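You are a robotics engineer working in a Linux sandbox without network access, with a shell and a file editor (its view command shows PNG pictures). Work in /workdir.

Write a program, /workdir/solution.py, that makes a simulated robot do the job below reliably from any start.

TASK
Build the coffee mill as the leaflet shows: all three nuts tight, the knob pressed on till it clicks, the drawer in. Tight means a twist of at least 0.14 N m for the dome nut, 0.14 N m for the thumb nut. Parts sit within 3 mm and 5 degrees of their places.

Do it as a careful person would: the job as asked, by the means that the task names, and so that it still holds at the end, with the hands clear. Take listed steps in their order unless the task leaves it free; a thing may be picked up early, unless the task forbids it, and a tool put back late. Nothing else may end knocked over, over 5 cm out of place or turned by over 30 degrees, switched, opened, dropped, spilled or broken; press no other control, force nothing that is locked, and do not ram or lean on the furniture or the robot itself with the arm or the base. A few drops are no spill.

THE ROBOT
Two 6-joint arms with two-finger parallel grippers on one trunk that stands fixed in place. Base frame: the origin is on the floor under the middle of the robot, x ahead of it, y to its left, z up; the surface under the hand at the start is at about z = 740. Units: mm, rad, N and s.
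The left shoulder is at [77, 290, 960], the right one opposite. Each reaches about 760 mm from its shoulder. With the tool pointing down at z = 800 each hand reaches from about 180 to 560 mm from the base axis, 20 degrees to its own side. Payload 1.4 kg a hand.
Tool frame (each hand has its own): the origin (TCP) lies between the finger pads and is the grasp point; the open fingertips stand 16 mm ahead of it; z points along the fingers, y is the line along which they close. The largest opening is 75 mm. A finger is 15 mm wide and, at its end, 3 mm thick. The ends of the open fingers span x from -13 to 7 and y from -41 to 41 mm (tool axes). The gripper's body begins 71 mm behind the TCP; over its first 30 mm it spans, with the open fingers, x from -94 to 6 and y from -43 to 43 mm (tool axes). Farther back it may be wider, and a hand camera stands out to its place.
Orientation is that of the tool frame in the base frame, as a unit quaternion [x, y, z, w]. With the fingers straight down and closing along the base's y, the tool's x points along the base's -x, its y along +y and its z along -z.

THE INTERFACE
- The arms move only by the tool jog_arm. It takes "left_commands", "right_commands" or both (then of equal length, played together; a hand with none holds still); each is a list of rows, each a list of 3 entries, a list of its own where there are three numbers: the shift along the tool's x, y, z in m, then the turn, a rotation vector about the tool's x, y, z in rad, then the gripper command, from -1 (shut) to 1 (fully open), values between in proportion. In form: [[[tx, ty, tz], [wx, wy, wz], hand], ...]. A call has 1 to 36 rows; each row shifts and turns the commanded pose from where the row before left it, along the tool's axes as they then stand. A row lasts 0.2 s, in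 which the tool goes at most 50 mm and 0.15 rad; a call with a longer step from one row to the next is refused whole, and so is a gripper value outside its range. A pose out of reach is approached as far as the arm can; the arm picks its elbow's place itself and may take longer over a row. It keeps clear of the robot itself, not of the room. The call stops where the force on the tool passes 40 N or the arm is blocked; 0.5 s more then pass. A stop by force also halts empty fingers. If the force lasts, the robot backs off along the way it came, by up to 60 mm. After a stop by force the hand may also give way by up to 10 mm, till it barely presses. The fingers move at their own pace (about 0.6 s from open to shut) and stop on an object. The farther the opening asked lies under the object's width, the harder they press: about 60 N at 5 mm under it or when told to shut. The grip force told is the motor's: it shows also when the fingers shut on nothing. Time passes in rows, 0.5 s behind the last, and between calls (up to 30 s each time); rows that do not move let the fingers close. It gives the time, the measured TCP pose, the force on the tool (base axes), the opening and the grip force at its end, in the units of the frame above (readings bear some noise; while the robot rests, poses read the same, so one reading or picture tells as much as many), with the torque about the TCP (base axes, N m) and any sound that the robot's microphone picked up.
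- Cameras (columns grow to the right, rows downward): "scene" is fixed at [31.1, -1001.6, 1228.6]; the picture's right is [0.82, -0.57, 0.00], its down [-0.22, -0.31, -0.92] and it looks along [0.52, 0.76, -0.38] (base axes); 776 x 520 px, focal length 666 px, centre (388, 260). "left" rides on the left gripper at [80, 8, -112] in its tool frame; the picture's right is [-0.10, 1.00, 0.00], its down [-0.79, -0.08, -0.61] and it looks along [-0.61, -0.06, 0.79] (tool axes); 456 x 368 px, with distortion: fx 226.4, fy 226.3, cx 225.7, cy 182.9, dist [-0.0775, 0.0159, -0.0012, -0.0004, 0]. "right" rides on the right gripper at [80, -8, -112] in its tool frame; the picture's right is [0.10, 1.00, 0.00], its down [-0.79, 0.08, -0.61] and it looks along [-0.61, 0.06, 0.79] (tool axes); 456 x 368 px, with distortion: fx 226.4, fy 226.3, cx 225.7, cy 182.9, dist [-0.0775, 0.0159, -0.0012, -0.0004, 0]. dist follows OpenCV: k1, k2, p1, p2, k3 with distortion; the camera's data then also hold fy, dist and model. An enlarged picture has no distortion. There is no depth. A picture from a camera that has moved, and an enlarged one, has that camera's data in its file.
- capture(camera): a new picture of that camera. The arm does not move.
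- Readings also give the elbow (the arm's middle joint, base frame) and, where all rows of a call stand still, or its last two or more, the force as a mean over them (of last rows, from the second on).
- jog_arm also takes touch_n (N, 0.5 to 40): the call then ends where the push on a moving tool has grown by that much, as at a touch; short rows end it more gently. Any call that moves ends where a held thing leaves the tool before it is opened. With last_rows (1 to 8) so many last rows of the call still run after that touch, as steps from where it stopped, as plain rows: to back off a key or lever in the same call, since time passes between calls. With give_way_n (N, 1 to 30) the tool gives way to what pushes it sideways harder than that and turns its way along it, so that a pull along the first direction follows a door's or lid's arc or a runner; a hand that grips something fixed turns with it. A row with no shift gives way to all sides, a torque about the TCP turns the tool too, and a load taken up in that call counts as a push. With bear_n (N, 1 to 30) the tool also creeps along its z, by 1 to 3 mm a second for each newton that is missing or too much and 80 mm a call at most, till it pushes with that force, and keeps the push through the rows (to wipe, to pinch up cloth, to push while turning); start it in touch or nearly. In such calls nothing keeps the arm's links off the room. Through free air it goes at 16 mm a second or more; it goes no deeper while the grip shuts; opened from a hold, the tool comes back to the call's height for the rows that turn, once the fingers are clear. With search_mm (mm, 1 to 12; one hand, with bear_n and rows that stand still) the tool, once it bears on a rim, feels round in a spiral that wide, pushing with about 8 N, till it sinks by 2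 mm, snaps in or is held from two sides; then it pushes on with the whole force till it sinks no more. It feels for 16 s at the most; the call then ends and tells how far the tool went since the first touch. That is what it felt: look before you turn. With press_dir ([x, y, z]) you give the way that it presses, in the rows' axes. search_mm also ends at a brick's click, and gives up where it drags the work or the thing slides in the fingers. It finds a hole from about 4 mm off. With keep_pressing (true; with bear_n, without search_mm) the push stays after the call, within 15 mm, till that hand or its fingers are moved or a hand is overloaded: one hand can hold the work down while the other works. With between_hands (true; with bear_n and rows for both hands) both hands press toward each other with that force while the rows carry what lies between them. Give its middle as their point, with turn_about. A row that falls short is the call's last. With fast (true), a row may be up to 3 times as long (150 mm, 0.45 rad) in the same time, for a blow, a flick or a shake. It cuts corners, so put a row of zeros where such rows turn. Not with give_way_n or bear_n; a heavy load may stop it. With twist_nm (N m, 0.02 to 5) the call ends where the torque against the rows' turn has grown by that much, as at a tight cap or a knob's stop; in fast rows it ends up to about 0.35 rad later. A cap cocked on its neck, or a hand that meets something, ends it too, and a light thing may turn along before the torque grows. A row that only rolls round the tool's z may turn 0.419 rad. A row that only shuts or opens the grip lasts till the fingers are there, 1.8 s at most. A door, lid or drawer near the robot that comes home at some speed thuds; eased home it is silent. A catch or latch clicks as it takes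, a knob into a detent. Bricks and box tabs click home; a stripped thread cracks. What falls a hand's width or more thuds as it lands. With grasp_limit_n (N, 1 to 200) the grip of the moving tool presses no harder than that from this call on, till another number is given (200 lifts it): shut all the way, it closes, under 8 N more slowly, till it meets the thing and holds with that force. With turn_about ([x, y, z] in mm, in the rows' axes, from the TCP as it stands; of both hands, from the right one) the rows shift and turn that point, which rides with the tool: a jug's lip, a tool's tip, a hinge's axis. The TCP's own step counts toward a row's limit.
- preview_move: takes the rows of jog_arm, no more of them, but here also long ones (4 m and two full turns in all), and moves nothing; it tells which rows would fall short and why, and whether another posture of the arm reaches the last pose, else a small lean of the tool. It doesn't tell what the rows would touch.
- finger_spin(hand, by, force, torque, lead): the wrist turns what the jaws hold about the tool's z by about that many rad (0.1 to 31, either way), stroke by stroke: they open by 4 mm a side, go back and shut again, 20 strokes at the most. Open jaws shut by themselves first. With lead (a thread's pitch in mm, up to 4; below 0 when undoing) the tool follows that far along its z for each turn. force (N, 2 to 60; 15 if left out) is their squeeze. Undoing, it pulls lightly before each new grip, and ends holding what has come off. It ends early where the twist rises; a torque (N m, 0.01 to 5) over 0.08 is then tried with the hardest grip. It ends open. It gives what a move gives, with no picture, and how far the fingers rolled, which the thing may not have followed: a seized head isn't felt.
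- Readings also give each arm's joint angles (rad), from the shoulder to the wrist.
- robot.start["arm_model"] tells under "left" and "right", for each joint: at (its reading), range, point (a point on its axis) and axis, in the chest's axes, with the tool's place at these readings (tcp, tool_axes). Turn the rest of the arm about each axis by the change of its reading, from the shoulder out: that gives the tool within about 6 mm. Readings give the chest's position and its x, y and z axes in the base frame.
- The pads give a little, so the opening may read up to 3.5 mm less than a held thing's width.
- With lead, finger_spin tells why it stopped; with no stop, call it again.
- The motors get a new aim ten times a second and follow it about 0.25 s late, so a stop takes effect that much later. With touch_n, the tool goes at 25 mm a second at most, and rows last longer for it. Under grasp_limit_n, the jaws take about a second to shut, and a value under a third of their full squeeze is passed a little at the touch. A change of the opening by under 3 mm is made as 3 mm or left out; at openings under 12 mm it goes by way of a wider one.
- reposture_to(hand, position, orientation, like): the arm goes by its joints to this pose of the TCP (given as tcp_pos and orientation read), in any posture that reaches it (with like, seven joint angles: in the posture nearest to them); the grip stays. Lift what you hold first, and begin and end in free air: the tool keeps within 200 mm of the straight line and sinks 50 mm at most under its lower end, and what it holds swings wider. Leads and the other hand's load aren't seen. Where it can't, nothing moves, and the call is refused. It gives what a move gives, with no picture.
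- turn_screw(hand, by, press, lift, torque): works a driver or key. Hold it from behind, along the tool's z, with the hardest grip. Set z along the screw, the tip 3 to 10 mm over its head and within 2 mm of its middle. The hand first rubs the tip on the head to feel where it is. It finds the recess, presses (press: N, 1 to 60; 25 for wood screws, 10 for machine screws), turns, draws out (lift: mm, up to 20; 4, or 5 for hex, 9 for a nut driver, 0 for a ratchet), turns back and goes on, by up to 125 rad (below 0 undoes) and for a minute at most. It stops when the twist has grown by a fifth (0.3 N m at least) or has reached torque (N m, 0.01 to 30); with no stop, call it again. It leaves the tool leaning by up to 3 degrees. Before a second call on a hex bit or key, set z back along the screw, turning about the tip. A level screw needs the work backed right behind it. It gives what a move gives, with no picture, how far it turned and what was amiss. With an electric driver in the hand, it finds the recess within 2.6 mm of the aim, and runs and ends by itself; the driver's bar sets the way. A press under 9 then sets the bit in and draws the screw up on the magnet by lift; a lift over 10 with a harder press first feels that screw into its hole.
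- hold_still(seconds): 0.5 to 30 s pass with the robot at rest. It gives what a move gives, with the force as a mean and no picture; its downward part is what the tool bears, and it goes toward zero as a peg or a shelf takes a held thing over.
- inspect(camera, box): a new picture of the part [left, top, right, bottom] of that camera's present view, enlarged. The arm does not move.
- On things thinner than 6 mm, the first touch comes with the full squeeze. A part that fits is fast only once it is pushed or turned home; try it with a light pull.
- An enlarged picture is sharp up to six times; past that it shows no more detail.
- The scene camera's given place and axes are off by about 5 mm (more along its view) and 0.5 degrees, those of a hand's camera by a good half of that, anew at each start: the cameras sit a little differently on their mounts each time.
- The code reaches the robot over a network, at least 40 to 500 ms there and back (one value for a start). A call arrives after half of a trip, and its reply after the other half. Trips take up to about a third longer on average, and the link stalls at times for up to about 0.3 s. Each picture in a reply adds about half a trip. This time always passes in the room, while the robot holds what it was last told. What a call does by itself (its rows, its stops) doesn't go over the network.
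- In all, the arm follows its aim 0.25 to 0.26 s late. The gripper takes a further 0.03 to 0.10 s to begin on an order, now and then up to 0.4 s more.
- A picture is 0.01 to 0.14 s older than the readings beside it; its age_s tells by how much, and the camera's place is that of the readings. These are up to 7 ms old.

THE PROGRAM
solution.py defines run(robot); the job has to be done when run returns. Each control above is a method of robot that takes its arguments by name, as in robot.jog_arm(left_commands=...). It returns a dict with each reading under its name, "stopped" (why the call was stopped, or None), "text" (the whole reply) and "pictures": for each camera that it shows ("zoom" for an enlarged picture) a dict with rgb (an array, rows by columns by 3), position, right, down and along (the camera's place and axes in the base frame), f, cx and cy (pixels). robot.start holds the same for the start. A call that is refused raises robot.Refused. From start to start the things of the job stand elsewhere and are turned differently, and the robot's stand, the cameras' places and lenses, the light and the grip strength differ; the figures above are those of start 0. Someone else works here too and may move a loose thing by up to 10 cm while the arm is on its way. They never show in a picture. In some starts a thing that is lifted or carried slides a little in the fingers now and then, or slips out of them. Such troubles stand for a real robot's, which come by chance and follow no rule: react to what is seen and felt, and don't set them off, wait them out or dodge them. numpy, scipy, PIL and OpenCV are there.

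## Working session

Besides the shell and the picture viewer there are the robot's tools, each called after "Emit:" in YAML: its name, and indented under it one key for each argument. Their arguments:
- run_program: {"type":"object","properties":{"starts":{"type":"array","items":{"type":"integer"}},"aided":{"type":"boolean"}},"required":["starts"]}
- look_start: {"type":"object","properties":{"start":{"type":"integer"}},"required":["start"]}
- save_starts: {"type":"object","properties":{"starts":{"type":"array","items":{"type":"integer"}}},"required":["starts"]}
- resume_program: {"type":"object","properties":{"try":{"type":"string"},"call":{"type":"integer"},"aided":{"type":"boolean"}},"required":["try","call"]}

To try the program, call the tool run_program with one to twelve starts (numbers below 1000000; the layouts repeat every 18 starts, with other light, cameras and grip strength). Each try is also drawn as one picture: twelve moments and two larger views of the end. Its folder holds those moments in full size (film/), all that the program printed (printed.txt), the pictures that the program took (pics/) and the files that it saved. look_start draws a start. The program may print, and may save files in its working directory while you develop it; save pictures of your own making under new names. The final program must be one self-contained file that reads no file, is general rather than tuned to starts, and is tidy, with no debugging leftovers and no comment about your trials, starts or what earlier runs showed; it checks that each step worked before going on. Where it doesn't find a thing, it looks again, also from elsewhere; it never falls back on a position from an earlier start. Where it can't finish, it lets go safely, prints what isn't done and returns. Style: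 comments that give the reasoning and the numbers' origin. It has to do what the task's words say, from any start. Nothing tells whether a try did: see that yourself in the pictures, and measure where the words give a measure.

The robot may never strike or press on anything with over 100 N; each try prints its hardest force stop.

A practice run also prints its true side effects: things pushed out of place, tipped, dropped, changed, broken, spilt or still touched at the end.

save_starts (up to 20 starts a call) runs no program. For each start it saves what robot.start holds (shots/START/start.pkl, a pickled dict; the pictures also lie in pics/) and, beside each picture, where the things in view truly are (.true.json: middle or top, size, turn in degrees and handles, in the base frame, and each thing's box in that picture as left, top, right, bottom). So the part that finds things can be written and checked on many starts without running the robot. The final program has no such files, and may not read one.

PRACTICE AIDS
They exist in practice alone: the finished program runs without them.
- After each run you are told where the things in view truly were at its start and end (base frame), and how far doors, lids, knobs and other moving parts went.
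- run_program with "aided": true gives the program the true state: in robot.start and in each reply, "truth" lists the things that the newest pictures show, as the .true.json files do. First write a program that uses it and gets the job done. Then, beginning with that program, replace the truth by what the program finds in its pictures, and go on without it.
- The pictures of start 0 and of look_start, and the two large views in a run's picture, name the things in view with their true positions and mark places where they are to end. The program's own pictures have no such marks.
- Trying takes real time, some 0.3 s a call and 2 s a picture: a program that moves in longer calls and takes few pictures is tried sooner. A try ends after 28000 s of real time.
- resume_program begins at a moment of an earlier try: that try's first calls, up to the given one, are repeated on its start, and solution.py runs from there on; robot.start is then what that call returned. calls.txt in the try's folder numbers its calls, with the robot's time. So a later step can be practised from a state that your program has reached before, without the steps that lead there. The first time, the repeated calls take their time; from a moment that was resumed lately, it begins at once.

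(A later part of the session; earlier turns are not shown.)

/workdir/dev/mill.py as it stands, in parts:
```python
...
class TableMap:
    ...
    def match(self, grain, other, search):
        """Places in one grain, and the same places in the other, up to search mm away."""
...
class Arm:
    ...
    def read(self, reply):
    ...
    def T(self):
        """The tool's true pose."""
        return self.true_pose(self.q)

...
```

```bash
cd /workdir && cat src/74_nuts.py src/76_top.py
```

```text
    # The nuts

    def free_turn(self, nut, seat):
        """The first and last heading of the longest stroke that the left hand can give a nut."""
        arm, grasp = self.left, GRASPS[nut.name][0]
        hand, solids = gripper(LOOSE, True), self.bench.solids([nut], arm)
        if self.right.held is None:     # then it will make way
            solids.pop()

        def free(yaw):
            tools = [upright(*seat[:3, 3] + rise * EZ, yaw) @ grasp.T for rise in (2, 7)]
            return all(arm.reaches(T) and min(hand.gap(T, *solid) for solid in solids) > 2 for T in tools)

        outward = np.arctan2(*(seat[:3, 3] - arm.chain.base)[1::-1])
        runs = [list(run) for fits, run in groupby(outward + np.radians(range(120, -121, -5)), free) if fits]
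        run = max(runs, key=len, default=[])
        if len(run) < 10:
            raise Trouble(f"there is no room to turn the {nut.name}")
        return run[0], run[-1]

    def stroke(self, nut, last, step):
        """Turn the gripped nut on to the heading last; gives whether it met resistance."""
        arm, grasp = self.left, GRASPS[nut.name][0]
        centre, yaw = nut.T[:3, 3], yaw_of(arm.T @ inv(grasp.T))
        commands = arm.led(arm.arc_to(upright(*centre, yaw) @ grasp.T, centre, -clockwise(yaw, last), step, PITCH))
        stopped = arm.play([*commands, commands[-1]], False, fast=True, twist_nm=0.12)
        turned = clockwise(yaw, yaw_of(arm.T @ inv(grasp.T)))
        nut.T = upright(*centre - EZ * PITCH * turned / (2 * np.pi), yaw - turned)
        self.note("stroke", arm, nut.T @ grasp.T, arm.torque, np.degrees(turned))
        return stopped is not None

    def turn_back(self, nut, first, step):
        arm, grasp = self.left, GRASPS[nut.name][0]
        arm.opening = LOOSE
        arm.play([arm.q] * 2, False)
        arm.follow(arm.arc_to(nut.T @ grasp.T, nut.T[:3, 3], clockwise(first, yaw_of(nut.T), 1.5), step), fast=True)
        nut.T = upright(*nut.T[:3, 3], first)
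        self.note("back", arm, nut.T @ grasp.T)

    def tighten(self, nut, last):
        """Turn on by degrees until the wrist feels the twist; False if the stroke ends first."""
        arm, grasp = self.left, GRASPS[nut.name][0]
        while clockwise(yaw_of(nut.T), last) > 0.05:
            before = arm.angles(nut.T @ grasp.T)
            # Once the nut is hard down, the twist grows by 4 N m for each radian of the command.
            nut.T = nut.T @ pose(R=rot(-EZ * np.clip((1.3 * TIGHT - arm.torque[2]) / 4, 0.03, 0.08)))
            q = arm.angles(nut.T @ grasp.T, 0.0)
            arm.play([q + arm.band * np.clip((q - before) / 0.002, -1, 1)] * 2, False)
            self.note("twist", arm, nut.T @ grasp.T, arm.torque)
            if arm.torque[2] > TIGHT:
                return True
        return False

    def caught(self):
        """Whether the thread holds the nut against a light tug aside."""
        arm, start = self.left, self.left.T
        tug = 9 * start[:3, 1] + 3 * EZ
        self.slide(arm, shifted(start, tug), 30, free=False)
        self.note("tug", arm, start)
        return (arm.T - start)[:3, 3] @ unit(tug) < 4.5

    def start_nut(self, seat, clear):
        """Set the held nut on the tip of its thread, which is so long, and turn it till it catches."""
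        arm, nut = self.left, self.left.held
        first, last = self.free_turn(nut, seat)
        seat = upright(*seat[:3, 3], first - 0.05)
        for radius in (1.2, 2.2, 3.2):
            arm.follow(arm.arc_to(arm.T, nut.T[:3, 3], clockwise(first - 0.05, yaw_of(nut.T), 1.5), 0.12))
            self.line_up(seat, clear)
            arm.creep(self.over(seat, clear - 0.5), arm.hold[:3, 3])
            self.note("on tip", arm, self.over(seat, clear))
            self.wiggle(arm.T, radius)
            self.carry(arm)
            self.note("wiggled", arm, self.over(seat, clear))
            nut.T = upright(*nut.T[:3, 3], yaw_of(nut.T))
            arm.held = None
            arm.bear(-3)
            self.stroke(nut, last, 0.12)
            arm.bear(0)
            if self.caught():
                return self.fitted(nut)
            arm.held = nut
            self.rise(arm, 10)
        raise Trouble(f"the {nut.name} does not catch its thread")

    def run_down(self, nut, seat, watcher):
        """Screw on a nut that has caught its thread; the left hand is round it."""
        arm, grasp = self.left, GRASPS[nut.name][0]
        first, last = self.free_turn(nut, seat)
        self.note("range", np.degrees([first, last]))
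        for count in range(40):
            self.turn_back(nut, first, 0.25 if count else 0.12)
            if count % 4 == 0:
                self.find_nut(nut, seat, watcher)
            arm.settle(nut.T @ grasp.T, 2.5, (0, 0, TIP), 0.035)
            self.grip(arm, 0)
            if abs(arm.width + 1.8 - grasp.width) > 3:
                raise Trouble(f"the fingers have missed the {nut.name}")
            if self.stroke(nut, last, 0.25) and self.tighten(nut, last):
                return
        raise Trouble(f"the {nut.name} does not get tight")

    def find_nut(self, nut, seat, watcher):
        views = self.two_views(watcher, apply(nut.T, nut.shape.knots))
        found = self.refit(nut, views, np.eye(6)[:, :3] * [2, 2, 1], 3) > 0.3
        self.note("nut", inv(seat) @ nut.T)
        self.fitted(nut)
        return found

    def return_to_nut(self, nut):
        """Bring the open left hand round a nut that is on its thread."""
        nut.T = upright(*nut.T[:3, 3], np.mean(self.free_turn(nut, nut.T)))
        if not self.take(self.left, nut, GRASPS[nut.name][0], 25 * EZ):
            raise Trouble(f"the fingers have missed the {nut.name}")
        self.left.held = None

    def leave_nut(self, nut, seat, watcher):
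        arm = self.left
        arm.opening = LOOSE
        arm.play([arm.q] * 3, False)
        self.rise(arm, 35)
        nut.home = self.find_nut(nut, seat, watcher) and (nut.T - seat)[2, 3] < 2.2
        if not nut.home:
            raise Trouble(f"the {nut.name} is not down on its seat")

    def set_thumb_nut(self, stud):
        box, seat = self.part("box"), pose((*stud, SEATS["thumb nut"]))
        for nut in self.bench.named("thumb nut"):
            if nut.seat is not None and norm((nut.seat - seat)[:2, 3]) < 8:
                goal, watcher = box.T @ seat, self.look_over(nut.middle + 70 * EZ)
                self.return_to_nut(nut)
                break
        else:
            nut, clear = self.part("thumb nut"), STUD_TOP - SEATS["thumb nut"]
            start = self.free_turn(nut, box.T @ seat)[0] - yaw_of(box.T)
            seats = np.array([seat @ upright(0, 0, 0, start - less) for less in (0.1, 0.3)])
            # From 20 mm over the stud, the hand's own camera still sees it under the nut.
            goal, watcher = self.bring(nut, seats, clear + 18, GRASPS["thumb nut"][:1])
            tip = Thing("stud", box.T @ pose((*stud, 0)))
            self.refit(tip, self.measure(watcher, apply(tip.T, tip.shape.knots)),
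                       np.eye(6)[:, :3] * [1.5, 1.5, 0.5], 3, box)
            goal = shifted(goal, (tip.T - goal)[:3, 3] * [1, 1, 0])
            self.start_nut(goal, clear)
        self.run_down(nut, goal, watcher)
        self.leave_nut(nut, goal, watcher)

    # The crank, its nut and its knob

    def look_over(self, point, watched=True):
        """Bring the empty left hand's camera nearly over a point of the mill; gives the watcher."""
        arm = self.left
        outward = np.arctan2(*(point - arm.chain.base)[1::-1])
        arm.opening = Arm.OPEN
        tools = [pose(point + 35 * heading(outward) + 40 * EZ, hand_axes(outward, lean))
                 for lean in (0, 0.1, 0.2, 0.3, 0.45)]     # so high up, the wrist can't bend straight down
        self.go(arm, next(filter(arm.reaches, tools), tools[-1]))
        watcher = self.watch(arm, point, []) if watched else None
        self.find_mill(watcher)
        return watcher

    def find_square(self):
        """The turn from the box's x to the nearest flat of the spindle's square."""
        spindle, box = self.part("spindle"), self.part("box")
        watcher = self.look_over(self.spindle_tip())
        views = self.two_views(watcher, [self.spindle_tip(), self.spindle_tip() - 15 * EZ])
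        square = Thing("square", upright(*self.spindle_tip(views)[:2], spindle.T[2, 3]))
        self.refit(square, views, np.diag([0.6, 0.6, 0.4, 0, 0, 0.05]), 1, spindle,
                   [square.T @ turn for turn in turns(72)[:18]])
        return wrap(yaw_of(square.T) - yaw_of(box.T), np.pi / 2)

    def crank_error(self):
        """The turn that would bring the crank to where the leaflet shows it."""
        return wrap(yaw_of(self.part("box").T) - yaw_of(self.part("crank").T))

    def swing_crank(self):
        """With the left hand on the crank's nut or knob."""
        arm, crank, angle = self.left, self.part("crank"), self.crank_error()
        if abs(angle) > 0.03:
            grip = inv(arm.T) @ crank.T
            arm.follow(arm.arc_to(arm.T, crank.T[:3, 3], angle, 0.05), free=False)
            crank.T = upright(*crank.T[:3, 3], yaw_of(arm.T @ grip))
            self.fitted(crank)
            self.carry(arm)
            self.note("swung", arm, arm.T, np.degrees([angle, wrap(yaw_of(self.part("box").T) - yaw_of(crank.T))]))

    def set_crank(self):
        """On the flat that points it at the right arm, which has to hold it for the nut."""
        arm, box = self.left, self.part("box")
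        towards = np.arctan2(*(self.right.chain.base - box.T[:3, 3])[1::-1]) + 0.2 - yaw_of(box.T)
        yaw = towards + wrap(self.find_square() - towards, np.pi / 2)
        _, in_line, watcher = self.over_spindle("crank", seats_of("crank", 1, yaw))
        clear = SPINDLE_TOP - SEATS["crank"]
        self.enter(in_line, clear, clear - 4, turn=0.015, twist=0.12)
        self.set_home(in_line, watcher, clear + 10)

    def hold_crank(self):
        """The right hand takes the crank's pin, from the side so as to stay under the left one,
        and lifts the crank level."""
        arm, crank = self.right, self.part("crank")
        level = upright(*self.spindle_tip()[:2], TABLE + SEATS["crank"] - 1, yaw_of(crank.T))
        ways = [(sum(costs), grasp) for grasp in STEADY for costs in [
            [cost for T in (crank.T, level) for cost, _ in self.bench.holds(
                arm, crank, T[None], [grasp], -40 * (T @ grasp.T)[:3, 2]).values()] + [2 * grasp.cost]]
                if len(costs) == 3]
        if not ways:
            raise Trouble("the crank cannot be held")
        arm.grasp = min(ways, key=lambda way: way[0])[1]
        arm.opening, tool = arm.grasp.opening, crank.T @ arm.grasp.T
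        self.note("steady", STEADY.index(arm.grasp), len(ways))
        self.go(arm, shifted(tool, -40 * tool[:3, 2]))
        self.eyes.look(arm)
        self.slide(arm, shifted(tool, 4 * tool[:3, 2]), 30)
        arm.settle(shifted(tool, 4 * tool[:3, 2]), 2.5, turn=0.04)
        self.grip(arm, 0)
        self.note("shut", arm, tool)
        arm.held, arm.hold = crank, inv(arm.T) @ crank.T
        if arm.width < 2:
            raise Trouble("the right hand has missed the crank")
        self.slide(arm, level @ inv(arm.hold), 20, free=False)
        self.note("level", arm, level @ inv(arm.hold), diff(level, crank.T))

    def let_go_of_crank(self):
        arm = self.right
        arm.play([arm.q], False)
        self.release(arm)
        self.slide(arm, shifted(arm.T, -50 * arm.T[:3, 2]))

    def set_dome_nut(self):
        nut, box, crank = self.part("dome nut"), self.part("box"), self.part("crank")
        if nut.seat is None:
            outward = np.arctan2(*(box.T[:3, 3] - self.left.chain.base)[1::-1])
            seats = seats_of("dome nut", 1, outward + 0.3 - yaw_of(box.T))
            _, in_line, watcher = self.over_spindle("dome nut", seats, GRASPS["dome nut"][:1])
            self.find_crank(watcher)
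            self.hold_crank()
            self.start_nut(in_line, SPINDLE_TOP - SEATS["dome nut"])
        else:
            self.find_crank(self.look_over(nut.middle))
            in_line = upright(*nut.T[:2, 3], TABLE + SEATS["dome nut"])
            self.return_to_nut(nut)
            self.hold_crank()
        self.run_down(nut, in_line, None)
        self.let_go_of_crank()
        self.park(self.right)
        # By its tight nut the crank is turned on to where the leaflet shows it.
        self.turn_back(nut, np.mean(self.free_turn(nut, in_line)) - self.crank_error() / 2, 0.25)
        self.grip(self.left, 0)
        self.swing_crank()
        self.leave_nut(nut, in_line, None)

    def find_crank(self, watcher):
        """Until its nut is on, the crank hangs down by up to a quarter of a radian."""
        crank = self.part("crank")
        level = upright(*self.spindle_tip()[:2], TABLE + SEATS["crank"], yaw_of(crank.T))
        poses = [level @ pose(15 * droop * EZ, rot(droop * EY)) for droop in (0, 0.12, 0.24)]
        views = self.two_views(watcher, np.vstack([apply(T, crank.shape.knots) for T in poses]))
        self.refit(crank, views, np.diag([1, 1, 1, 0.05, 0.05, 0.1]), 8, starts=poses)
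        self.fitted(crank)

    def set_knob(self):
        arm, knob, crank = self.left, self.part("knob"), self.part("crank")
        self.find_crank(self.look_over(crank.middle + 20 * EZ))
        seat = pose((*PIN, SEATS["knob"] - SEATS["crank"]))
        goal, watcher = self.bring(knob, crank.seat @ seat @ turns(24), PIN_LENGTH + 12)
        self.find_crank(watcher)
        self.measure(watcher)
        goal = upright(*(crank.T @ seat)[:3, 3], yaw_of(goal))
        self.enter(goal, PIN_LENGTH, 6)
        self.slide(arm, self.over(goal, 0), 20, free=False)
        arm.bear(-3)
        self.note("pressed", arm, self.over(goal, 0))
        self.leave(goal, watcher, 30)

    def press_knob(self):
        """Take the knob from above and press it home."""
        arm, knob, crank = self.left, self.part("knob"), self.part("crank")
        outward = np.arctan2(*(knob.middle - arm.chain.base)[1::-1])
        knob.T = upright(*knob.T[:3, 3], outward)
        if not self.take(arm, knob, PRESS, 27 * EZ):
            raise Trouble("the knob was missed")
        arm.load_point = apply(arm.hold, (0, 0, 28))
        for force in (12, 20, 28, 36, 45):
            if not self.clicked:
                self.clicked = arm.push(force)
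                self.carry(arm)
                self.note("push", arm, knob.T @ PRESS.T, force, (inv(crank.T) @ knob.T)[:3, 3])
        if not self.clicked:
            raise Trouble("the knob does not click")
        self.swing_crank()
        self.leave(crank.T @ pose((*PIN, 8)), None, 30)
        self.find_crank(self.look_over(crank.middle + 35 * EZ))
        self.note("crank", np.degrees(self.crank_error()))
        knob.T = crank.T @ pose((*PIN, 8))
        self.fitted(knob)
        if abs(self.crank_error()) > np.radians(3.5):
            raise Trouble("the crank does not point as in the leaflet")

    # The drawer

    def pulled_out(self, distance, rise=0.0):
        """The drawer's pose when it stands out of the box by so much."""
        return self.part("box").T @ pose((0, -69.8 - distance, FLOOR + rise))

    def set_drawer(self):
        """Into its opening, which leaves 1.4 mm to each side and 3 mm above, as far as the hand can go."""
        arm, drawer, box = self.left, self.part("drawer"), self.part("box")

        def tool(distance, rise=1.5):
            return self.pulled_out(distance, rise) @ inv(arm.hold)

        if drawer.seat is not None:
            return self.find_drawer(self.look_over(self.pulled_out(100, 90)[:3, 3], False))
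        self.fetch(drawer, self.pulled_out(38, 2)[None], -95 * box.T[:3, 1], [arm], GRASPS["drawer"][:16])
        self.go(arm, tool(DEPTH + 20, 20))
        watcher = self.watch(arm, self.pulled_out(30, 50)[:3, 3], [drawer])
        for radius in (3, 6, 9):
            self.find_mill(watcher)
            self.measure(watcher)
            self.slide(arm, tool(DEPTH + 10, 3), 40, free=False)
            self.measure(watcher)
            end, (across, inwards, _) = apply(arm.hold, (0, DEPTH, 0)), box.T[:3, :3].T
            arm.settle(tool(DEPTH + 5), 0.7, end, 0.012)
            self.note("before", arm, tool(DEPTH + 5))
            if not arm.creep(tool(DEPTH - 5), end, 0.02, inwards):
                self.note("stuck", arm, tool(DEPTH - 5))
                arm.follow([arm.angles(shifted(tool(DEPTH - 9), radius * (angle < 7) * (
                    across * np.cos(angle) + EZ * np.sin(angle) / 2)), 0.0)
                            for angle in np.arange(0, 8, 0.7)], free=False)
            self.note("drawer", arm, tool(DEPTH - 5))
            if (arm.T - tool(DEPTH))[:3, 3] @ inwards > 3:
                break
            self.slide(arm, tool(DEPTH + 15, 4), 30, free=False)
        else:
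            raise Trouble("the drawer does not go in")
        for distance in (90, 64, 38):
            self.slide(arm, tool(distance), 25, free=False)
            self.note("drawer", arm, tool(distance))
            if norm((arm.T - tool(distance))[:3, 3]) > 14:
                self.slide(arm, tool(DEPTH + 20, 3), 25, free=False)
                raise Trouble("the drawer jams")
        self.release(arm)
        drawer.T = self.pulled_out(-(inv(self.pulled_out(0)) @ drawer.T)[1, 3])
        self.fitted(drawer)
        self.rise(arm, 45)
        self.find_drawer(watcher)

    def find_drawer(self, watcher):
        drawer, box = self.part("drawer"), self.part("box")
        along = np.c_[np.r_[10 * box.T[:3, 1], 0, 0, 0], np.diag([1.5, 1.5, 0.5, 0, 0, 0.015])]
        self.refit(drawer, self.two_views(watcher, apply(drawer.T, block(56, (-30, 0), (0, 41)))), along, 6)
        self.fitted(drawer)
        self.note("drawer at", drawer.seat)

    def shut_drawer(self):
        arm, drawer, box = self.left, self.part("drawer"), self.part("box")
        inwards = box.T[:3, 1]
        R = hand_axes(yaw_of(box.T) + np.pi / 2, np.radians(40))
        face = apply(drawer.T, (0, -28, 21.5))
        way = -69.8 - drawer.seat[1, 3]
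        tool = pose(face - R @ (-3, 0, TIP), R)
        arm.opening = 0
        self.go(arm, shifted(tool, -15 * inwards))
        self.eyes.look(arm)
        arm.settle(shifted(tool, -10 * inwards), 2)
        self.slide(arm, shifted(tool, (way - 6) * inwards), 25, free=False)
        self.note("pushed", arm, shifted(tool, way * inwards))
        self.slide(arm, shifted(tool, (way + 5) * inwards), 8, free=False)
        self.note("pushed", arm, shifted(tool, way * inwards))
        drawer.seat[1, 3] += (arm.T - tool)[:3, 3] @ inwards
        self.slide(arm, shifted(arm.T, -30 * inwards + 30 * EZ), free=False)
        self.look_over(self.pulled_out(100, 60)[:3, 3], False)      # from above, its depth shows
        self.find_drawer(None)
        drawer.home = drawer.seat[1, 3] > -69.8 - 2
        if not drawer.home:
            raise Trouble("the drawer is not shut")
```

```bash
cd /workdir && cat src/50_plan.py; sed -n '/checkpoint first thumb/,$p' runs/046_start54/out.txt | cut -c1-250 | head -50
```

```text
# ---------------------------------------------------------------------------------------------
# Things, grasps, and room to move
# ---------------------------------------------------------------------------------------------

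class Thing:
    seat = None                     # its pose on the box, once it lies on that
    home = False                    # whether it was seen to sit as it should

    def __init__(self, name, T=None):
        self.name, self.T = name, T
        self.mistakes = []          # where it was thought to be, but a closer look didn't show it

    @property
    def shape(self):
        return SHAPES[self.name]

    @property
    def middle(self):
        return apply(self.T, self.shape.middle)


LYING = {"spindle": np.radians(95), "knob": np.radians(76)}     # these come to rest on their sides
ALIKE = {"box": 1, "hopper": 2, "crank": 1, "drawer": 1}        # turns that look the same; else round
WEIGHT = {"box": 7.5, "hopper": 2.5, "ring burr": 1.4, "spindle": 0.9, "lid": 1.0, "drawer": 0.8,
          "crank": 0.6, "setting ring": 0.45, "thumb nut": 0.3, "dome nut": 0.35}   # N, as the arm feels them


@lru_cache(maxsize=None)
def resting(name):
    """A part's pose at rest on the plane z = 0, with its middle over the origin."""
    shape, R = SHAPES[name], rot(EX * LYING.get(name, 0.0))
    lowest = (shape.corners @ R.T)[:, 2].min() if name in LYING else 0.0
    return pose([*-(R @ shape.middle)[:2], -lowest], R)


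def turns(count):
    return np.array([pose(R=rot(EZ * 2 * np.pi * k / count)) for k in range(count)])


def beside(lane, points):
    """How far points lie outside of what the box sweeps on its way through the poses."""
    local = (points[..., :2] - lane[:, None, :2, 3]) @ lane[:, :2, :2]
    return norm(np.maximum(np.abs(local) - 74, 0)).min(0)


def crowding(lane, points, margin):
    """How far the box on its way comes into a margin round the points, unless it starts that near."""
    return max((np.minimum(margin, beside(lane[:1], points) - 1) - beside(lane, points)).max(), 0)


def lane_to(start, detour, site):
    """Poses for the box: by a detour to the site, and there a turn."""
    corners = [start[:3, 3], start[:3, 3] + detour, site[:3, 3]]
    turn = wrap(yaw_of(site) - yaw_of(start))
    lane = [upright(*place[:2], TABLE, yaw_of(start)) for a, b in zip(corners, corners[1:])
            for place in np.linspace(a, b, int(norm(b - a) / 12), endpoint=False)]
    return np.array(lane + [site @ pose(R=rot(-EZ * left)) for left in np.linspace(turn, 0, int(abs(turn) / 0.1) + 1)[:-1]]
                    + [site])


class Grasp:
    """A hold on a resting part, round the vertical through a point of the part.

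    The fingers reach down to the height low, and lean towards the heading (in degrees)."""

    def __init__(self, name, point, low, towards, lean, width, spare=9.0, cost=0.0, fitted=False):
        rest, towards, lean = np.eye(4) if fitted else resting(name), np.radians(towards), np.radians(lean)
        R = hand_axes(towards, lean)
        # This point of the pads has the most pad round it; the finger's corner lies deeper.
        pad = np.array([2 * np.sin(lean), 0, TIP - 3])
        deeper = (6 - abs(pad[0])) * abs(np.sin(lean)) + 3 * np.cos(lean)
        self.T = inv(rest) @ pose([*apply(rest, point)[:2], low + deeper] - R @ pad, R)
        self.name, self.width, self.cost = name, width, cost
        self.opening = min(round(width + 2 * spare), Arm.OPEN)


def round_grasps(name, low, width, leans=(0, 15, 30, 40, 47), spare=9.0):
    return [Grasp(name, (0, 0, 0), low, 0, lean, width, spare, abs(lean) / 30) for lean in leans]


AXIS = (0, 0, 0)
GRASPS = {
    # One finger in the hole and one outside: the box is too wide for the jaws.
    "box": [Grasp("box", 46.5 * heading(np.radians(side)), TOP - 9, side + way, lean, 53.7,
                  cost=lean / 45)
            for side in (0, 90, 180, 270) for way in (90, -90) for lean in (0, 15, 30, 40, 48)],
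    # Slanting towards the lower end, so that the hand slants from above once the part is upright.
    "spindle": [Grasp("spindle", (0, 0, 98), 1.5, towards, lean, 9.8, cost=abs(lean - 42) / 30)
                for towards, leans in ((90, (0, 20, 35, 45)), (-90, (0, 20, 35, 45))) for lean in leans],
    "knob": [Grasp("knob", (0, 0, 28), 7, towards, lean, 30, cost=abs(lean - 42) / 30)
             for towards, leans in ((-90, (0, 20, 35, 45)), (90, (0, 20, 35, 45))) for lean in leans],
    "ring burr": round_grasps("ring burr", 26.5, 39.2, (-15, 0, 20, 35, 45, 53)),
    "hopper": [Grasp("hopper", AXIS, 49, towards, lean, 20.2, cost=lean / 45)
               for towards in range(0, 180, 30) for lean in (0, 15, 30, 45, 55, 62)],
    "thumb nut": round_grasps("thumb nut", 3, 21.5, spare=7),
    "lid": round_grasps("lid", 5, 31),
    "sleeve": round_grasps("sleeve", 2, 17.8),
    "setting ring": round_grasps("setting ring", 1.5, 34),
    "dome nut": round_grasps("dome nut", 2, 21.5, spare=7),
    "crank": [Grasp("crank", (30, 0, 0), 1.2, towards, lean, 12, cost=lean / 45)
              for towards in (0, 180) for lean in (0, 15, 30, 45)],
    # By one of the walls; the front one is taken beside its knob.
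    "drawer": [Grasp("drawer", (x, y, 0), 23, towards + way, lean, width, 7, cost=lean / 45)
               for x, y, towards, width in [(24, -2.2, 0, 11.6), (-24, -2.2, 0, 11.6), (47.6, 45, 90, 4),
                                            (-47.6, 45, 90, 4), (0, DEPTH - 1.8, 0, 4)]
               for way in (0, 180) for lean in (0, 15, 30, 45)],
}


# For what lies too far out for those, and only to bring it nearer. The spindle is taken askew,
# and swings into line as the fingers close.
ROUGH = {
    "spindle": [Grasp("spindle", (0, 0, z), low, towards + askew, lean, width, 13, 3 + abs(askew) / 20)
                for z, low, width in ((11, 9, 27), (45, 4, 10), (112, 1.5, 10)) for towards in (90, -90)
                for askew in range(-45, 46, 15) for lean in (40, 47, 50)],
    "crank": [Grasp("crank", (*PIN, 0), 11, towards, lean, 5.8, cost=3)
              for towards in range(0, 360, 30) for lean in (30, 40, 50)],
    "knob": [Grasp("knob", (0, 0, 28), 7, towards + askew, 45, 30, 12, 3 + abs(askew) / 20)
             for towards in (90, -90) for askew in range(-75, 91, 15)],
}


class Bench:
    """What stands on the table, and where the hands can go between it."""

    ROOMY = 10.0                    # mm; more room than this makes nothing safer

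    def __init__(self, arms):
        self.arms = arms
        self.things = []

    def named(self, name):
        return [thing for thing in self.things if thing.name == name]

    def room(self, shape, T, but=()):
        return min([shape.gap(T, thing.shape, thing.T) for thing in self.things if thing not in but]
                   + [TRUNK.gap(np.eye(4), shape, T)])

    def solids(self, but=(), looking=None, whole=True):
        """The things and the hands, but for the one that is looking, as (shape, pose)."""
        return ([(thing.shape, thing.T) for thing in self.things if thing not in but]
                + [(gripper(round(arm.width), whole), arm.T) for arm in self.arms if arm is not looking])

    def headroom(self, arm, tools):
        """The least room round a hand and its load at each pose, also over the table."""
        others = self.solids([arm.held], arm)
        for tool in tools:
            bodies = [(gripper(round(arm.opening), True), tool)]
            if arm.held:
                bodies.append((arm.held.shape, tool @ arm.hold))
            yield min(min(apply(T, shape.knots)[:, 2].min() - TABLE, TRUNK.gap(np.eye(4), shape, T),
                          *(shape.gap(T, *other) for other in others)) for shape, T in bodies)

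    def route(self, arm, goal):
        """Joint stations to the goal. Raising the shoulder lifts the hand over what is in the way."""
        ends = [arm.true_pose(q) for q in (arm.q, goal)]
        rooms = list(self.headroom(arm, ends))

        def fine(q):        # only near its ends may the way be as narrow as they are
            tool = arm.true_pose(q)
            need = [room - 2 + max(norm((tool - end)[:3, 3]) - 25, 0) / 6 for room, end in zip(rooms, ends)]
            return next(self.headroom(arm, [tool])) >= min(15 + 2 * arm.load, *need)

        for lifts in sorted(product((0, 0.06, 0.14, 0.25, 0.45, 0.75), repeat=2), key=sum):
            stations = [arm.q - np.eye(6)[1] * lifts[0], goal - np.eye(6)[1] * lifts[1], goal]
            if all(map(fine, arm.sweep_to(stations, 0.6))):
                return stations
        return None

    def holds(self, arm, thing, places, grasps, approach):
        """For each grasp that works on the thing at one of the places: its cost and that place.

        The hand has to reach the part there, and also after the shift approach."""
        tools = places[None] @ np.array([grasp.T for grasp in grasps])[:, None]
        before = tools + (pose(approach) - np.eye(4))
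        margins = np.minimum(*(arm.chain.margin(arm.chain.solve(T)) for T in (tools, before)))
        # The readings are off by a few degrees, so the joints need that much to spare.
        costs = np.where(margins > 0.07, 0.1 / np.clip(margins, 0.07, 0.35), np.inf)
        costs += 0.1 * np.abs(np.nan_to_num(arm.chain.solve(tools)[..., 5]))
        if places[..., 2, 3].min(initial=np.inf) > TABLE + 40:      # on the mill, the other hand wants to watch
            away = unit((tools[..., :3, 3] - arm.chain.base * [1, -1, 1]) * [1, 1, 0])
            costs += 5 * np.maximum(np.sum(tools[..., :3, 2] * away, -1) - 0.3, 0)
        found = {}
        for grasp, row, poses in zip(grasps, costs, tools):
            hand = gripper(grasp.opening, True)
            best = (np.inf, None)
            for k in np.argsort(row):
                if row[k] >= best[0]:
                    break
                corners = apply(poses[k], hand.knots)[:, 2] - TABLE
                if corners.min() < -1 or corners[hand.knots[:, 2] < -40].min() < 6:
                    continue
                room = min(self.room(hand, shifted(poses[k], part * approach), [thing])
                           for part in (0, 0.3))
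                if room > 1.5 and arm.reaches(poses[k]) and arm.reaches(shifted(poses[k], approach)):
                    cost = row[k] + max(self.ROOMY / room - 1, 0) / 2
                    best = min(best, (cost, places[k]), key=lambda entry: entry[0])
            if best[1] is not None:
                found[grasp] = best
        return found
== checkpoint first thumb nut: call 512 t=810.4 cpu=77
[512 810s] !! TROUBLE the thumb nut was not found @ <lambda>>set_thumb_nut>part | 
[558 893s] stock
[558 893s] plan thumb nut 2 1 relay (np.float64(3.4), 'right', 3, array([ 656.47, -140.15,  740.  ,   15.5 ,    0.  ]), '->', array([330., -30., 740.,  45.,   0.])) cpu 95
[561 913s] refit thumb nut 0.89 [-0.3   0.07  0.    0.    0.   -3.46] at [ 656.16 -140.08  740.     12.04    0.  ] snap 63
[567 922s] shut right [-0.18 -0.16 -0.76 -0.01 -0.03  0.04] F [0.8 0.6 0.6] w 18.3 
[569 925s] lifted right [ -3.46  -0.6  -14.42  -0.28   1.05   0.08] F [-1.6 -1.2 -1.5] w 18.0 
[575 937s] down right [ 1.94  1.27 -0.37  0.49 -0.58 -0.05] F [ 0.2 -0.8  0.9] w 18.0 
[579 942s] refit thumb nut 0.81 [-0.18 -0.57  0.    0.    0.    0.27] at [331.94 -29.23 740.    45.22   0.  ] snap 64
[579 942s] plan thumb nut 10 1 direct (np.float64(1.5), 'left', 0, array([331.94, -29.23, 740.  , -44.78,   0.  ]), '->', array([434.22, 192.08, 836.  ,  86.75,   0.  ])) cpu 96
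[583 954s] refit thumb nut 0.86 [-0.06  0.39  0.    0.    0.   -1.69] at [331.88 -28.84 740.   -46.46   0.  ] snap 65
[595 970s] shut left [-0.1   0.69 -1.66  0.3   0.31 -0.18] F [ 0.6 -1.9 -1.1] w 18.3 
[597 972s] lifted left [ 0.01  0.9  -3.32  0.34  0.27  0.02] F [-0.8  1.4 -0.7] w 18.3 
[602 995s] located [True, True]
[604 995s] refit box 0.76 [ 0.18 -0.31  0.    0.    0.   -0.06] at [ 396.61  125.08  740.   -164.61    0.  ] snap 66
[606 995s] located [True, True]
[608 995s] refit thumb nut 0.88 [ 0.22  1.08  0.16  1.84 -0.49 -0.02] at [433.56 192.84 872.99  86.36   2.25] snap 68
[608 995s] refit stud 0.7 [-0.17 -0.2  -0.6   0.    0.    0.  ] at [ 434.3   191.53  739.4  -164.61    0.  ] snap 70
[616 1007s] before left [-0.08 -0.26  2.69  0.44  0.26 -0.29] F [-0.9 -0.1  0.3] w 18.3 
[618 1009s] on tip left [-0.19 -0.22 -0.65  0.54  0.57 -0.3 ] F [-0.3 -0.8  0. ] w 18.3 
[621 1014s] wiggled left [ 0.19 -0.2  -1.62  0.72  0.6  -0.43] F [-0.3  0.3 -2.2] w 18.3 
[624 1017s] stroke left [ 0.25 -1.53 -2.11 -0.77  0.83 -0.01] F [ 1. -1.  2.] w 18.3 stopped in row 4 (left hand): the torque grew by the amount asked; the commanded pose is now the measured one [ 0.13 -0.51 -0.02] 5.718958480318592
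[627 1020s] tug left [-1.92 -0.48  0.33 -0.23 -1.18  3.59] F [ 3.1 -0.1 -1.5] w 18.3 
[627 1020s] range [103.87 -46.13]
[629 1024s] back left [-1.81 -0.04 -2.91 -0.42  0.44  2.72] F [ 1.6  0.5 -0.3] w 36.3 
[631 1024s] located [True, True]
[633 1024s] refit thumb nut 0.82 [-0.11  0.66 -0.73  0.    0.    0.  ] at [434.21 192.2  841.65 103.87   0.  ] snap 72
[633 1024s] nut [ 0.67  0.13  5.65 17.18  0.  ]
[638 1032s] stroke left [-0.03 -0.65  0.93  0.57  0.25  0.  ] F [2.7 1.3 3.2] w 18.3 stopped in row 6 (left hand): the torque grew by the amount asked; the commanded pose is now the measured one [-0.04 -0.05 -0.05] 42.45557986909172
[639 1033s] twist left [-0.9  -1.53  0.62  0.39  0.26  5.07] F [ 0.  -1.1  1.1] w 18.3  [0.19 0.23 0.09]
[640 1034s] twist left [-1.34 -1.63  0.7   0.21 -0.11  5.45] F [-1.   0.   0.5] w 18.3  [0.14 0.32 0.05]
[641 1035s] twist left [-1.19 -1.55  0.64  0.18 -0.15  5.12] F [-1.6 -0.2  0.3] w 18.3  [0.15 0.02 0.02]
[642 1036s] twist left [-1.1  -1.55  0.67  0.03  0.06  4.89] F [-2.4 -0.3  0. ] w 18.3  [0.06 0.01 0.07]
[643 1037s] twist left [-1.28 -1.58  0.63  0.02  0.07  4.92] F [-2.4  0.  -1.1] w 18.3  [0.06 0.04 0.04]
[644 1038s] twist left [-1.38 -1.55  0.61  0.04  0.12  4.74] F [-3.1  1.   0.2] w 18.3  [ 0.04 -0.07  0.06]
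[645 1039s] twist left [-1.58 -1.52  0.68  0.04  0.17  4.92] F [-3.5  0.6  0.7] w 18.3  [ 0.06 -0.11  0.04]
[646 1040s] twist left [-1.55 -1.56  0.63  0.06  0.36  4.64] F [-3.6  0.6  0.4] w 18.3  [-0.04 -0.13  0.05]
[647 1041s] twist left [-1.7  -1.48  0.61 -0.01  0.28  5.01] F [-2.7  0.4 -0.5] w 18.3  [0.05 0.06 0.05]
[648 1042s] twist left [-1.95 -1.38  0.59  0.02  0.38  4.86] F [-2.8  1.   0.3] w 18.3  [ 0.03 -0.02  0.06]
[649 1043s] twist left [-2.08 -1.18  0.3   0.02  0.42  4.72] F [-2.1 -0.6  0.5] w 18.3  [ 0.   -0.02  0.03]
[650 1044s] twist left [-2.11 -0.95  0.27  0.03  0.46  4.87] F [-4.2  1.1 -0.5] w 18.3  [ 0.05 -0.1   0.05]
[651 1045s] twist left [-2.1  -1.08  0.29 -0.08  0.35  5.07] F [-2.9  0.5  0.4] w 18.3  [0.12 0.1  0.04]
[652 1046s] twist left [-2.18 -1.14  0.24  0.    0.58  4.83] F [-4.4  1.5 -0.1] w 18.3  [ 0.01 -0.16  0.03]
[653 1047s] twist left [-1.99 -0.94  0.13  0.02  0.38  4.97] F [-1.7  0.1  1.5] w 18.3  [0.1  0.16 0.07]
[654 1048s] twist left [-1.96 -0.93  0.16  0.02  0.35  8.53] F [-1.9 -0.3  0.7] w 18.3 left hand out of reach, approached as far as the arm can: row 1 (row 1: the arm would meet the other arm; short by 3.0 mm and 0.07 rad) [0.1  0.19 0.06]
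[655 1048s] twist left [-1.88 -0.93  0.17  0.02  0.34 12.91] F [-2.2  0.5 -0.2] w 18.3 left hand out of reach, approached as far as the arm can: row 1 (row 1: the arm would meet the other arm; short by 1.0 mm and 0.122 rad) [0.13 0.15 0.06]
[656 1049s] twist left [-1.89 -0.92  0.17  0.03  0.34 17.37] F [-2.4  0.6  0.3] w 18.3 left hand out of reach, approached as far as the arm can: row 1 (row 1: the arm would meet the other arm; short by 1.0 mm and 0.105 rad) [0.1  0.09 0.07]
[657 1050s] twist left [-1.84 -0.93  0.14  0.05  0.34 21.96] F [-2.3  0.7  0.6] w 18.3 left hand out of reach, approached as far as the arm can: row 1 (row 1: the arm would meet the other arm; short by 0.0 mm and 0.105 rad) [0.03 0.06 0.05]
[658 1051s] twist left [-1.84 -0.91  0.14  0.06  0.35 26.49] F [-2.8  0.7  0.4] w 18.3 left hand out of reach, approached as far as the arm can: row 1 (row 1: the arm would meet the other arm; short by 2.0 mm and 0.122 rad) [0.01 0.02 0.05]
[659 1052s] twist left [-1.84 -0.91  0.14  0.07  0.34 31.07] F [-2.6  0.6  0.9] w 18.3 left hand out of reach, approached as far as the arm can: row 1 (row 1: the arm would meet the other arm; short by 1.0 mm and 0.122 rad) [0.04 0.   0.07]
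```

```bash
cd /workdir && cat > dev/nl.py <<'E'
# compact nut log: nl.py RUN from_label to_label
import sys,re
L=open(f'runs/{sys.argv[1]}/out.txt').read().split('\n')
a=next(i for i,l in enumerate(L) if l.startswith('== checkpoint '+sys.argv[2]))
out=[];tw=[]
def flush():
    global tw
    if tw: out.append(f'   tw x{len(tw)} '+' '.join(tw[-8:])); tw=[]
for l in L[a+1:]:
    if l.startswith('== checkpoint') : break
    m=re.match(r'\[(\d+) (\d+)s\] (\w+)',l)
    if not m: continue
    k=m.group(3)
    if k=='twist':
        t=re.findall(r'\[([^\]]*)\]',l)[-1].split(); tw.append(t[2]+('R' if 'out of reach' in l else '')); continue
    flush()
    if k=='stroke':
        br=re.findall(r'\[([^\]]*)\]',l); why='TQ' if 'torque grew' in l else 'OOR' if 'out of reach' in l else 'LEFT' if 'left the tool' in l else 'STOP' if 'stopped' in l else ''
        out.append(f'{m.group(1)} {m.group(2)}s stroke {float(l.split()[-1]):.0f} {why} d[{" ".join(br[1].split())}] F[{" ".join(br[2].split())}] T[{" ".join(br[-1].split())}] w'+l.split(' w ')[1][:4])
    elif k in('nut','range','tug') or '!!' in l: out.append(l[:130])
flush()
print('\n'.join(out[:int(sys.argv[3]) if len(sys.argv)>3 else 99]))
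E
python dev/nl.py 046_start59 'first thumb' 60; python dev/nl.py 046_start59 'hopper' 30
```

```text
898 1470s stroke 6 TQ d[0.61 -0.23 0.37 -0.84 0.61 -0.] F[-0.1 0.2 3.] T[0.04 -0.5 -0.07] w19.6
[901 1474s] tug left [-1.56 -0.33  0.57 -0.31 -1.39  3.28] F [5.2 0.  0. ] w 19.6 
[901 1474s] range [ 98.05 -46.95]
[907 1477s] nut [ 0.51  0.13  6.03 19.68  0.  ]
911 1483s stroke 7 TQ d[0.68 0.66 0.9 0.36 0.18 0.] F[1. -0.1 3.7] T[0.07 -0.37 -0.02] w19.6
   tw x30 0.04R 0.04R 0.03R 0.04R 0.03R 0.05R 0.04R 0.04R
953 1529s stroke 9 TQ d[0.68 0.82 -3.53 0.94 1.14 0.01] F[-0.2 -0.4 3.3] T[-0.05 -0.54 -0.05] w19.6
   tw x29 0.05R 0.05R 0.04R 0.05R 0.05R 0.03R 0.06R 0.03R
994 1573s stroke 7 TQ d[0.52 0.45 -3.46 0.85 0.8 0.01] F[2.7 -1.4 2.4] T[0.1 0.01 -0.04] w19.6
   tw x30 0.04R 0.01R 0.06R 0.05R 0.01R 0.03R 0.04R 0.05R
1036 1618s stroke 8 TQ d[0.17 0.97 -2.85 0.97 1.08 0.01] F[-0.1 -0.8 2.8] T[0.06 -0.55 -0.02] w19.6
   tw x30 0.06R 0.03R 0.01R 0.03R 0.06R 0.05R 0.03R 0.04R
[1072 1650s] nut [ 0.73 -0.2   4.94 19.68  0.  ]
1077 1661s stroke 86 OOR d[-1.13 -1.05 -2.04 0.39 1.17 -0.01] F[-3.3 0.9 2.] T[0.05 -0.07 0.02] w19.6
   tw x12 0.04R 0.01R 0.08R 0.08R 0.02R 0.R 0.03R 0.05R
1101 1687s stroke 9 TQ d[0.95 0.76 -3.84 0.94 1.07 0.01] F[0.1 -0.3 2.1] T[0. -0.63 -0.06] w19.6
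   tw x29 0.07R 0.05R 0.01R 0.01R 0.01R 0.09R 0.04R 0.03R
1142 1732s stroke 6 TQ d[0.56 0.42 -2.54 1.23 0.56 0.01] F[0.9 -0.7 3.3] T[0.1 -0.04 -0.03] w19.3
   tw x30 0.03R 0.01R 0.07R 0.03R 0.03R 0.04R 0.06R 0.02R
1184 1776s stroke 8 TQ d[0.58 0.38 -2.32 1. 0.35 0.] F[2.7 -0.1 3.2] T[0.15 0.11 -0.05] w18.4
   tw x30 0.03R 0.05R 0.06R 0.04R 0.06R 0.03R 0.04R 0.04R
[1220 1808s] nut [ 0.89 -0.05  4.01 19.68  0.  ]
1230 1824s stroke 84 OOR d[-1.17 -0.35 -2.74 0.57 0.82 -0.] F[-1.5 1.1 0.3] T[0.08 0.06 0.04] w18.4
   tw x13 0.03R 0.04R 0.02R 0.02R 0.07R 0.01R 0.06R 0.06R
1255 1854s stroke 86 OOR d[-1.93 -0.67 -4.6 0.55 1.63 -0.01] F[-2.3 1.4 0.7] T[0.11 -0.13 0.09] w18.4
   tw x13 0.06R 0.02R 0.04R 0.05R 0.05R 0.03R 0.08R 0.05R
1277 1878s stroke 8 TQ d[0.74 0.23 -1.52 0.05 0.88 0.] F[1.7 -0.4 4.1] T[0.07 -0.13 -0.05] w18.4
   tw x30 0.04R 0.03R 0.05R 0.03R 0.05R 0.02R 0.06R 0.04R
1314 1918s stroke 14 TQ d[0.66 -0.89 -1.12 0.42 1.09 0.] F[0.1 0.4 2.9] T[-0.19 -0.4 -0.05] w18.6
   tw x28 0.05R 0.04R 0.03R 0.08R 0.02R 0.02R 0.05R 0.02R
[1348 1947s] nut [ 1.31 -0.16  3.07 19.68  0.  ]
1358 1962s stroke 11 TQ d[0.25 0.67 -3.94 1.14 1.12 0.01] F[0.7 0.3 2.5] T[-0.19 -0.47 -0.12] w18.4
   tw x29 0.04R 0.06R 0.03R 0.03R 0.03R 0.03R 0.06R 0.05R
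1395 2003s stroke 84 OOR d[-1.89 -0.42 -1.59 0.39 1.39 -0.01] F[-1.8 0.7 2.5] T[-0.02 -0.07 0.06] w18.4
   tw x13 0.01R 0.04R 0.03R 0.05R 0.04R 0.07R 0.08R 0.05R
1420 2032s stroke 85 OOR d[-1.29 -0.39 -3.88 0.44 1.32 -0.01] F[-1.1 0.7 1.7] T[0.04 0.09 0.02] w18.4
   tw x13 0.06R 0.08R 0.01R 0.03R 0.05R 0.03R 0.01R 0.05R
1445 2061s stroke 5 TQ d[-0.19 -2.41 -3.53 -0.29 0.62 -0.] F[0.3 -1.3 2.3] T[0.11 -0.4 -0.03] w18.4
   tw x30 0.03R 0.04R 0.03R 0.04R 0.07R 0.03R 0.02R 0.06R
[1481 2091s] nut [ 1.61 -0.04  1.8  19.68  0.  ]
1491 2106s stroke 9 TQ d[-0.07 1.08 -2.32 1.14 0.56 0.01] F[1.1 -1. 2.9] T[0.05 -0.05 -0.03] w19.1
   tw x29 0.04R 0.06R 0.02R 0.06R 0.04R 0.06R 0.05R 0.05R
1528 2146s stroke 11 TQ d[-0.15 0.44 -1.64 0.91 0.88 0.01] F[1.8 -0.4 2.7] T[0.02 -0.07 -0.03] w19.1
   tw x29 0.05R 0.02R 0.R 0.03R 0.02R 0.06R 0.02R 0.04R
1569 2190s stroke 79 OOR d[-1.25 -0.19 -2.86 0.41 0.97 -0.] F[-2.1 1.1 1.5] T[0. -0.06 0.05] w19.6
   tw x14 0.03R 0.07R 0.04R 0.04R 0.05R 0.05R 0.R 0.R
1595 2218s stroke 5 TQ d[-0.11 -1.85 -2.5 0.49 0.96 0.] F[0.6 -1.3 3.9] T[0.14 -0.43 -0.09] w19.6
   tw x30 0.03R 0.02R 0.02R 0.02R 0.R 0.06R -0.03R -0.01R
[1631 2250s] nut [ 1.74  0.08  0.99 19.68  0.  ]
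1638 2261s stroke 8 TQ d[0.56 -1.08 -1.72 0.47 1.25 0.] F[0.1 -1.6 2.6] T[0.1 -0.57 -0.1] w18.4
   tw x29 0.04R 0.02R 0.04R 0.02R 0.03R 0.03R 0.07R 0.05R
1679 2305s stroke 9 TQ d[0.4 1.57 -1.47 1.02 0.5 0.] F[2.5 -1.2 2.2] T[0.06 -0.05 -0.01] w18.4
   tw x30 0.03R 0.05R 0.05R 0.04R 0.06R 0.05R 0.08R 0.02R
1721 2349s stroke 16 TQ d[2.02 -0.81 -1.29 0.6 1.01 0.] F[0.9 0.6 3.] T[-0.16 -0.31 -0.02] w19.3
   tw x28 0.05R 0.05R 0.04R 0.05R 0.04R 0.04R 0.05R 0.02R
1761 2392s stroke 7 TQ d[2.58 2.15 -1.45 1.14 0.37 0.] F[0.5 -0.7 2.8] T[-0.07 -0.43 -0.15] w19.1
   tw x30 0.06R 0.05R 0.08R 0.02R 0.05R 0.05R 0.07R 0.09R
[1797 2423s] nut [ 3.42 -2.04  0.15 19.68  0.  ]
1807 2440s stroke 7 TQ d[0.73 -5.51 -1.08 -0.31 0.93 -0.] F[0.6 -0.7 4.1] T[0.08 -0.38 -0.11] w19.8
   tw x32 0.12R 0.09R 0.13R 0.16R 0.15R 0.12R 0.1R 0.1R
756 1196s stroke 142  d[-0.17 1.2 -1.29 -0.32 0.41 0.] F[1.7 -2. 2.5] T[-0.04 0.06 0.04] w18.4
[759 1200s] tug left [ 0.07 -1.37 -0.19  1.12  1.21  0.86] F [-1.6  3.1 -1.9] w 18.4 
[759 1200s] range [ -15.41 -160.41]
[765 1207s] nut [ 0.04  0.26  5.75 12.23  0.  ]
767 1214s stroke 144  d[-0.27 0.07 -0.67 -0.68 0.51 0.] F[1.9 -1.6 -0.5] T[-0.07 0.04 0.06] w18.4
771 1224s stroke 144  d[0.66 0.31 -0.55 -0.51 0.08 0.] F[1.4 -1.2 -0.4] T[-0.03 0. 0.02] w19.1
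775 1234s stroke 144  d[-0.56 0.11 -0.13 -0.87 0.33 0.] F[1.5 -1.7 -0.6] T[-0.07 0.06 0.02] w19.6
779 1244s stroke 144  d[-1.36 -0.35 0.37 -0.65 0.47 0.] F[0.2 -1.5 -0.3] T[-0.13 -0.05 0.] w19.6
[785 1249s] nut [-0.53 -0.63  4.34 12.23  0.  ]
787 1256s stroke 144  d[0.4 0.6 0.59 -0.41 0.23 0.] F[0.7 -1.5 -0.3] T[-0.04 -0.03 0.02] w18.6
791 1266s stroke 144  d[-0.13 0.31 0.97 -0.66 0.5 0.] F[0.1 -2.3 0.1] T[-0.06 -0.07 0.05] w18.4
795 1277s stroke 144  d[0.7 0.6 0.87 -0.42 0.15 0.] F[2.1 -1.7 -0.6] T[0. 0. 0.02] w19.1
799 1287s stroke 144  d[-0.39 0.06 1.01 -0.61 0.22 0.] F[1.1 -0.6 0.5] T[-0.14 0.06 0.08] w19.6
[805 1292s] nut [-0.72 -0.72  2.63 12.23  0.  ]
807 1298s stroke 144  d[0.45 -0.1 0.53 -0.59 0.13 0.] F[1.9 -1.3 -0.9] T[-0.11 -0.06 0.04] w19.6
811 1308s stroke 144  d[-0.06 -0.08 0.57 -0.66 0.06 0.] F[1.4 -2.1 -1.] T[0.07 0.07 0.02] w18.4
815 1319s stroke 144  d[0.29 0.1 0.31 -0.72 0.15 0.] F[1.5 -0.6 -1.3] T[-0.15 -0.01 0.02] w18.4
819 1329s stroke 144  d[0.48 -0.08 0.93 -0.57 -0.13 0.] F[2.6 -1.4 -0.2] T[0.05 0.13 0.08] w18.9
[825 1334s] nut [-0.75 -0.82  1.19 12.23  0.  ]
827 1340s stroke 144  d[-0.84 -0.1 0.46 -0.73 0.29 0.] F[0.6 -2. 0.3] T[-0.13 0.06 0.02] w19.6
831 1350s stroke 144  d[-0.46 0.31 0.96 -0.85 0.03 0.] F[0.3 -1.9 0.3] T[0. 0.05 0.03] w19.6
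835 1359s stroke 102 TQ d[-4.47 -0.93 -0.13 -1.83 0.55 0.01] F[-1.3 1.9 -0.8] T[0.12 0.14 -0.01] w18.9
   tw x2 0.35 0.43
[843 1364s] nut [ -4.3   -2.    -0.15 -96.41   0.  ]
```

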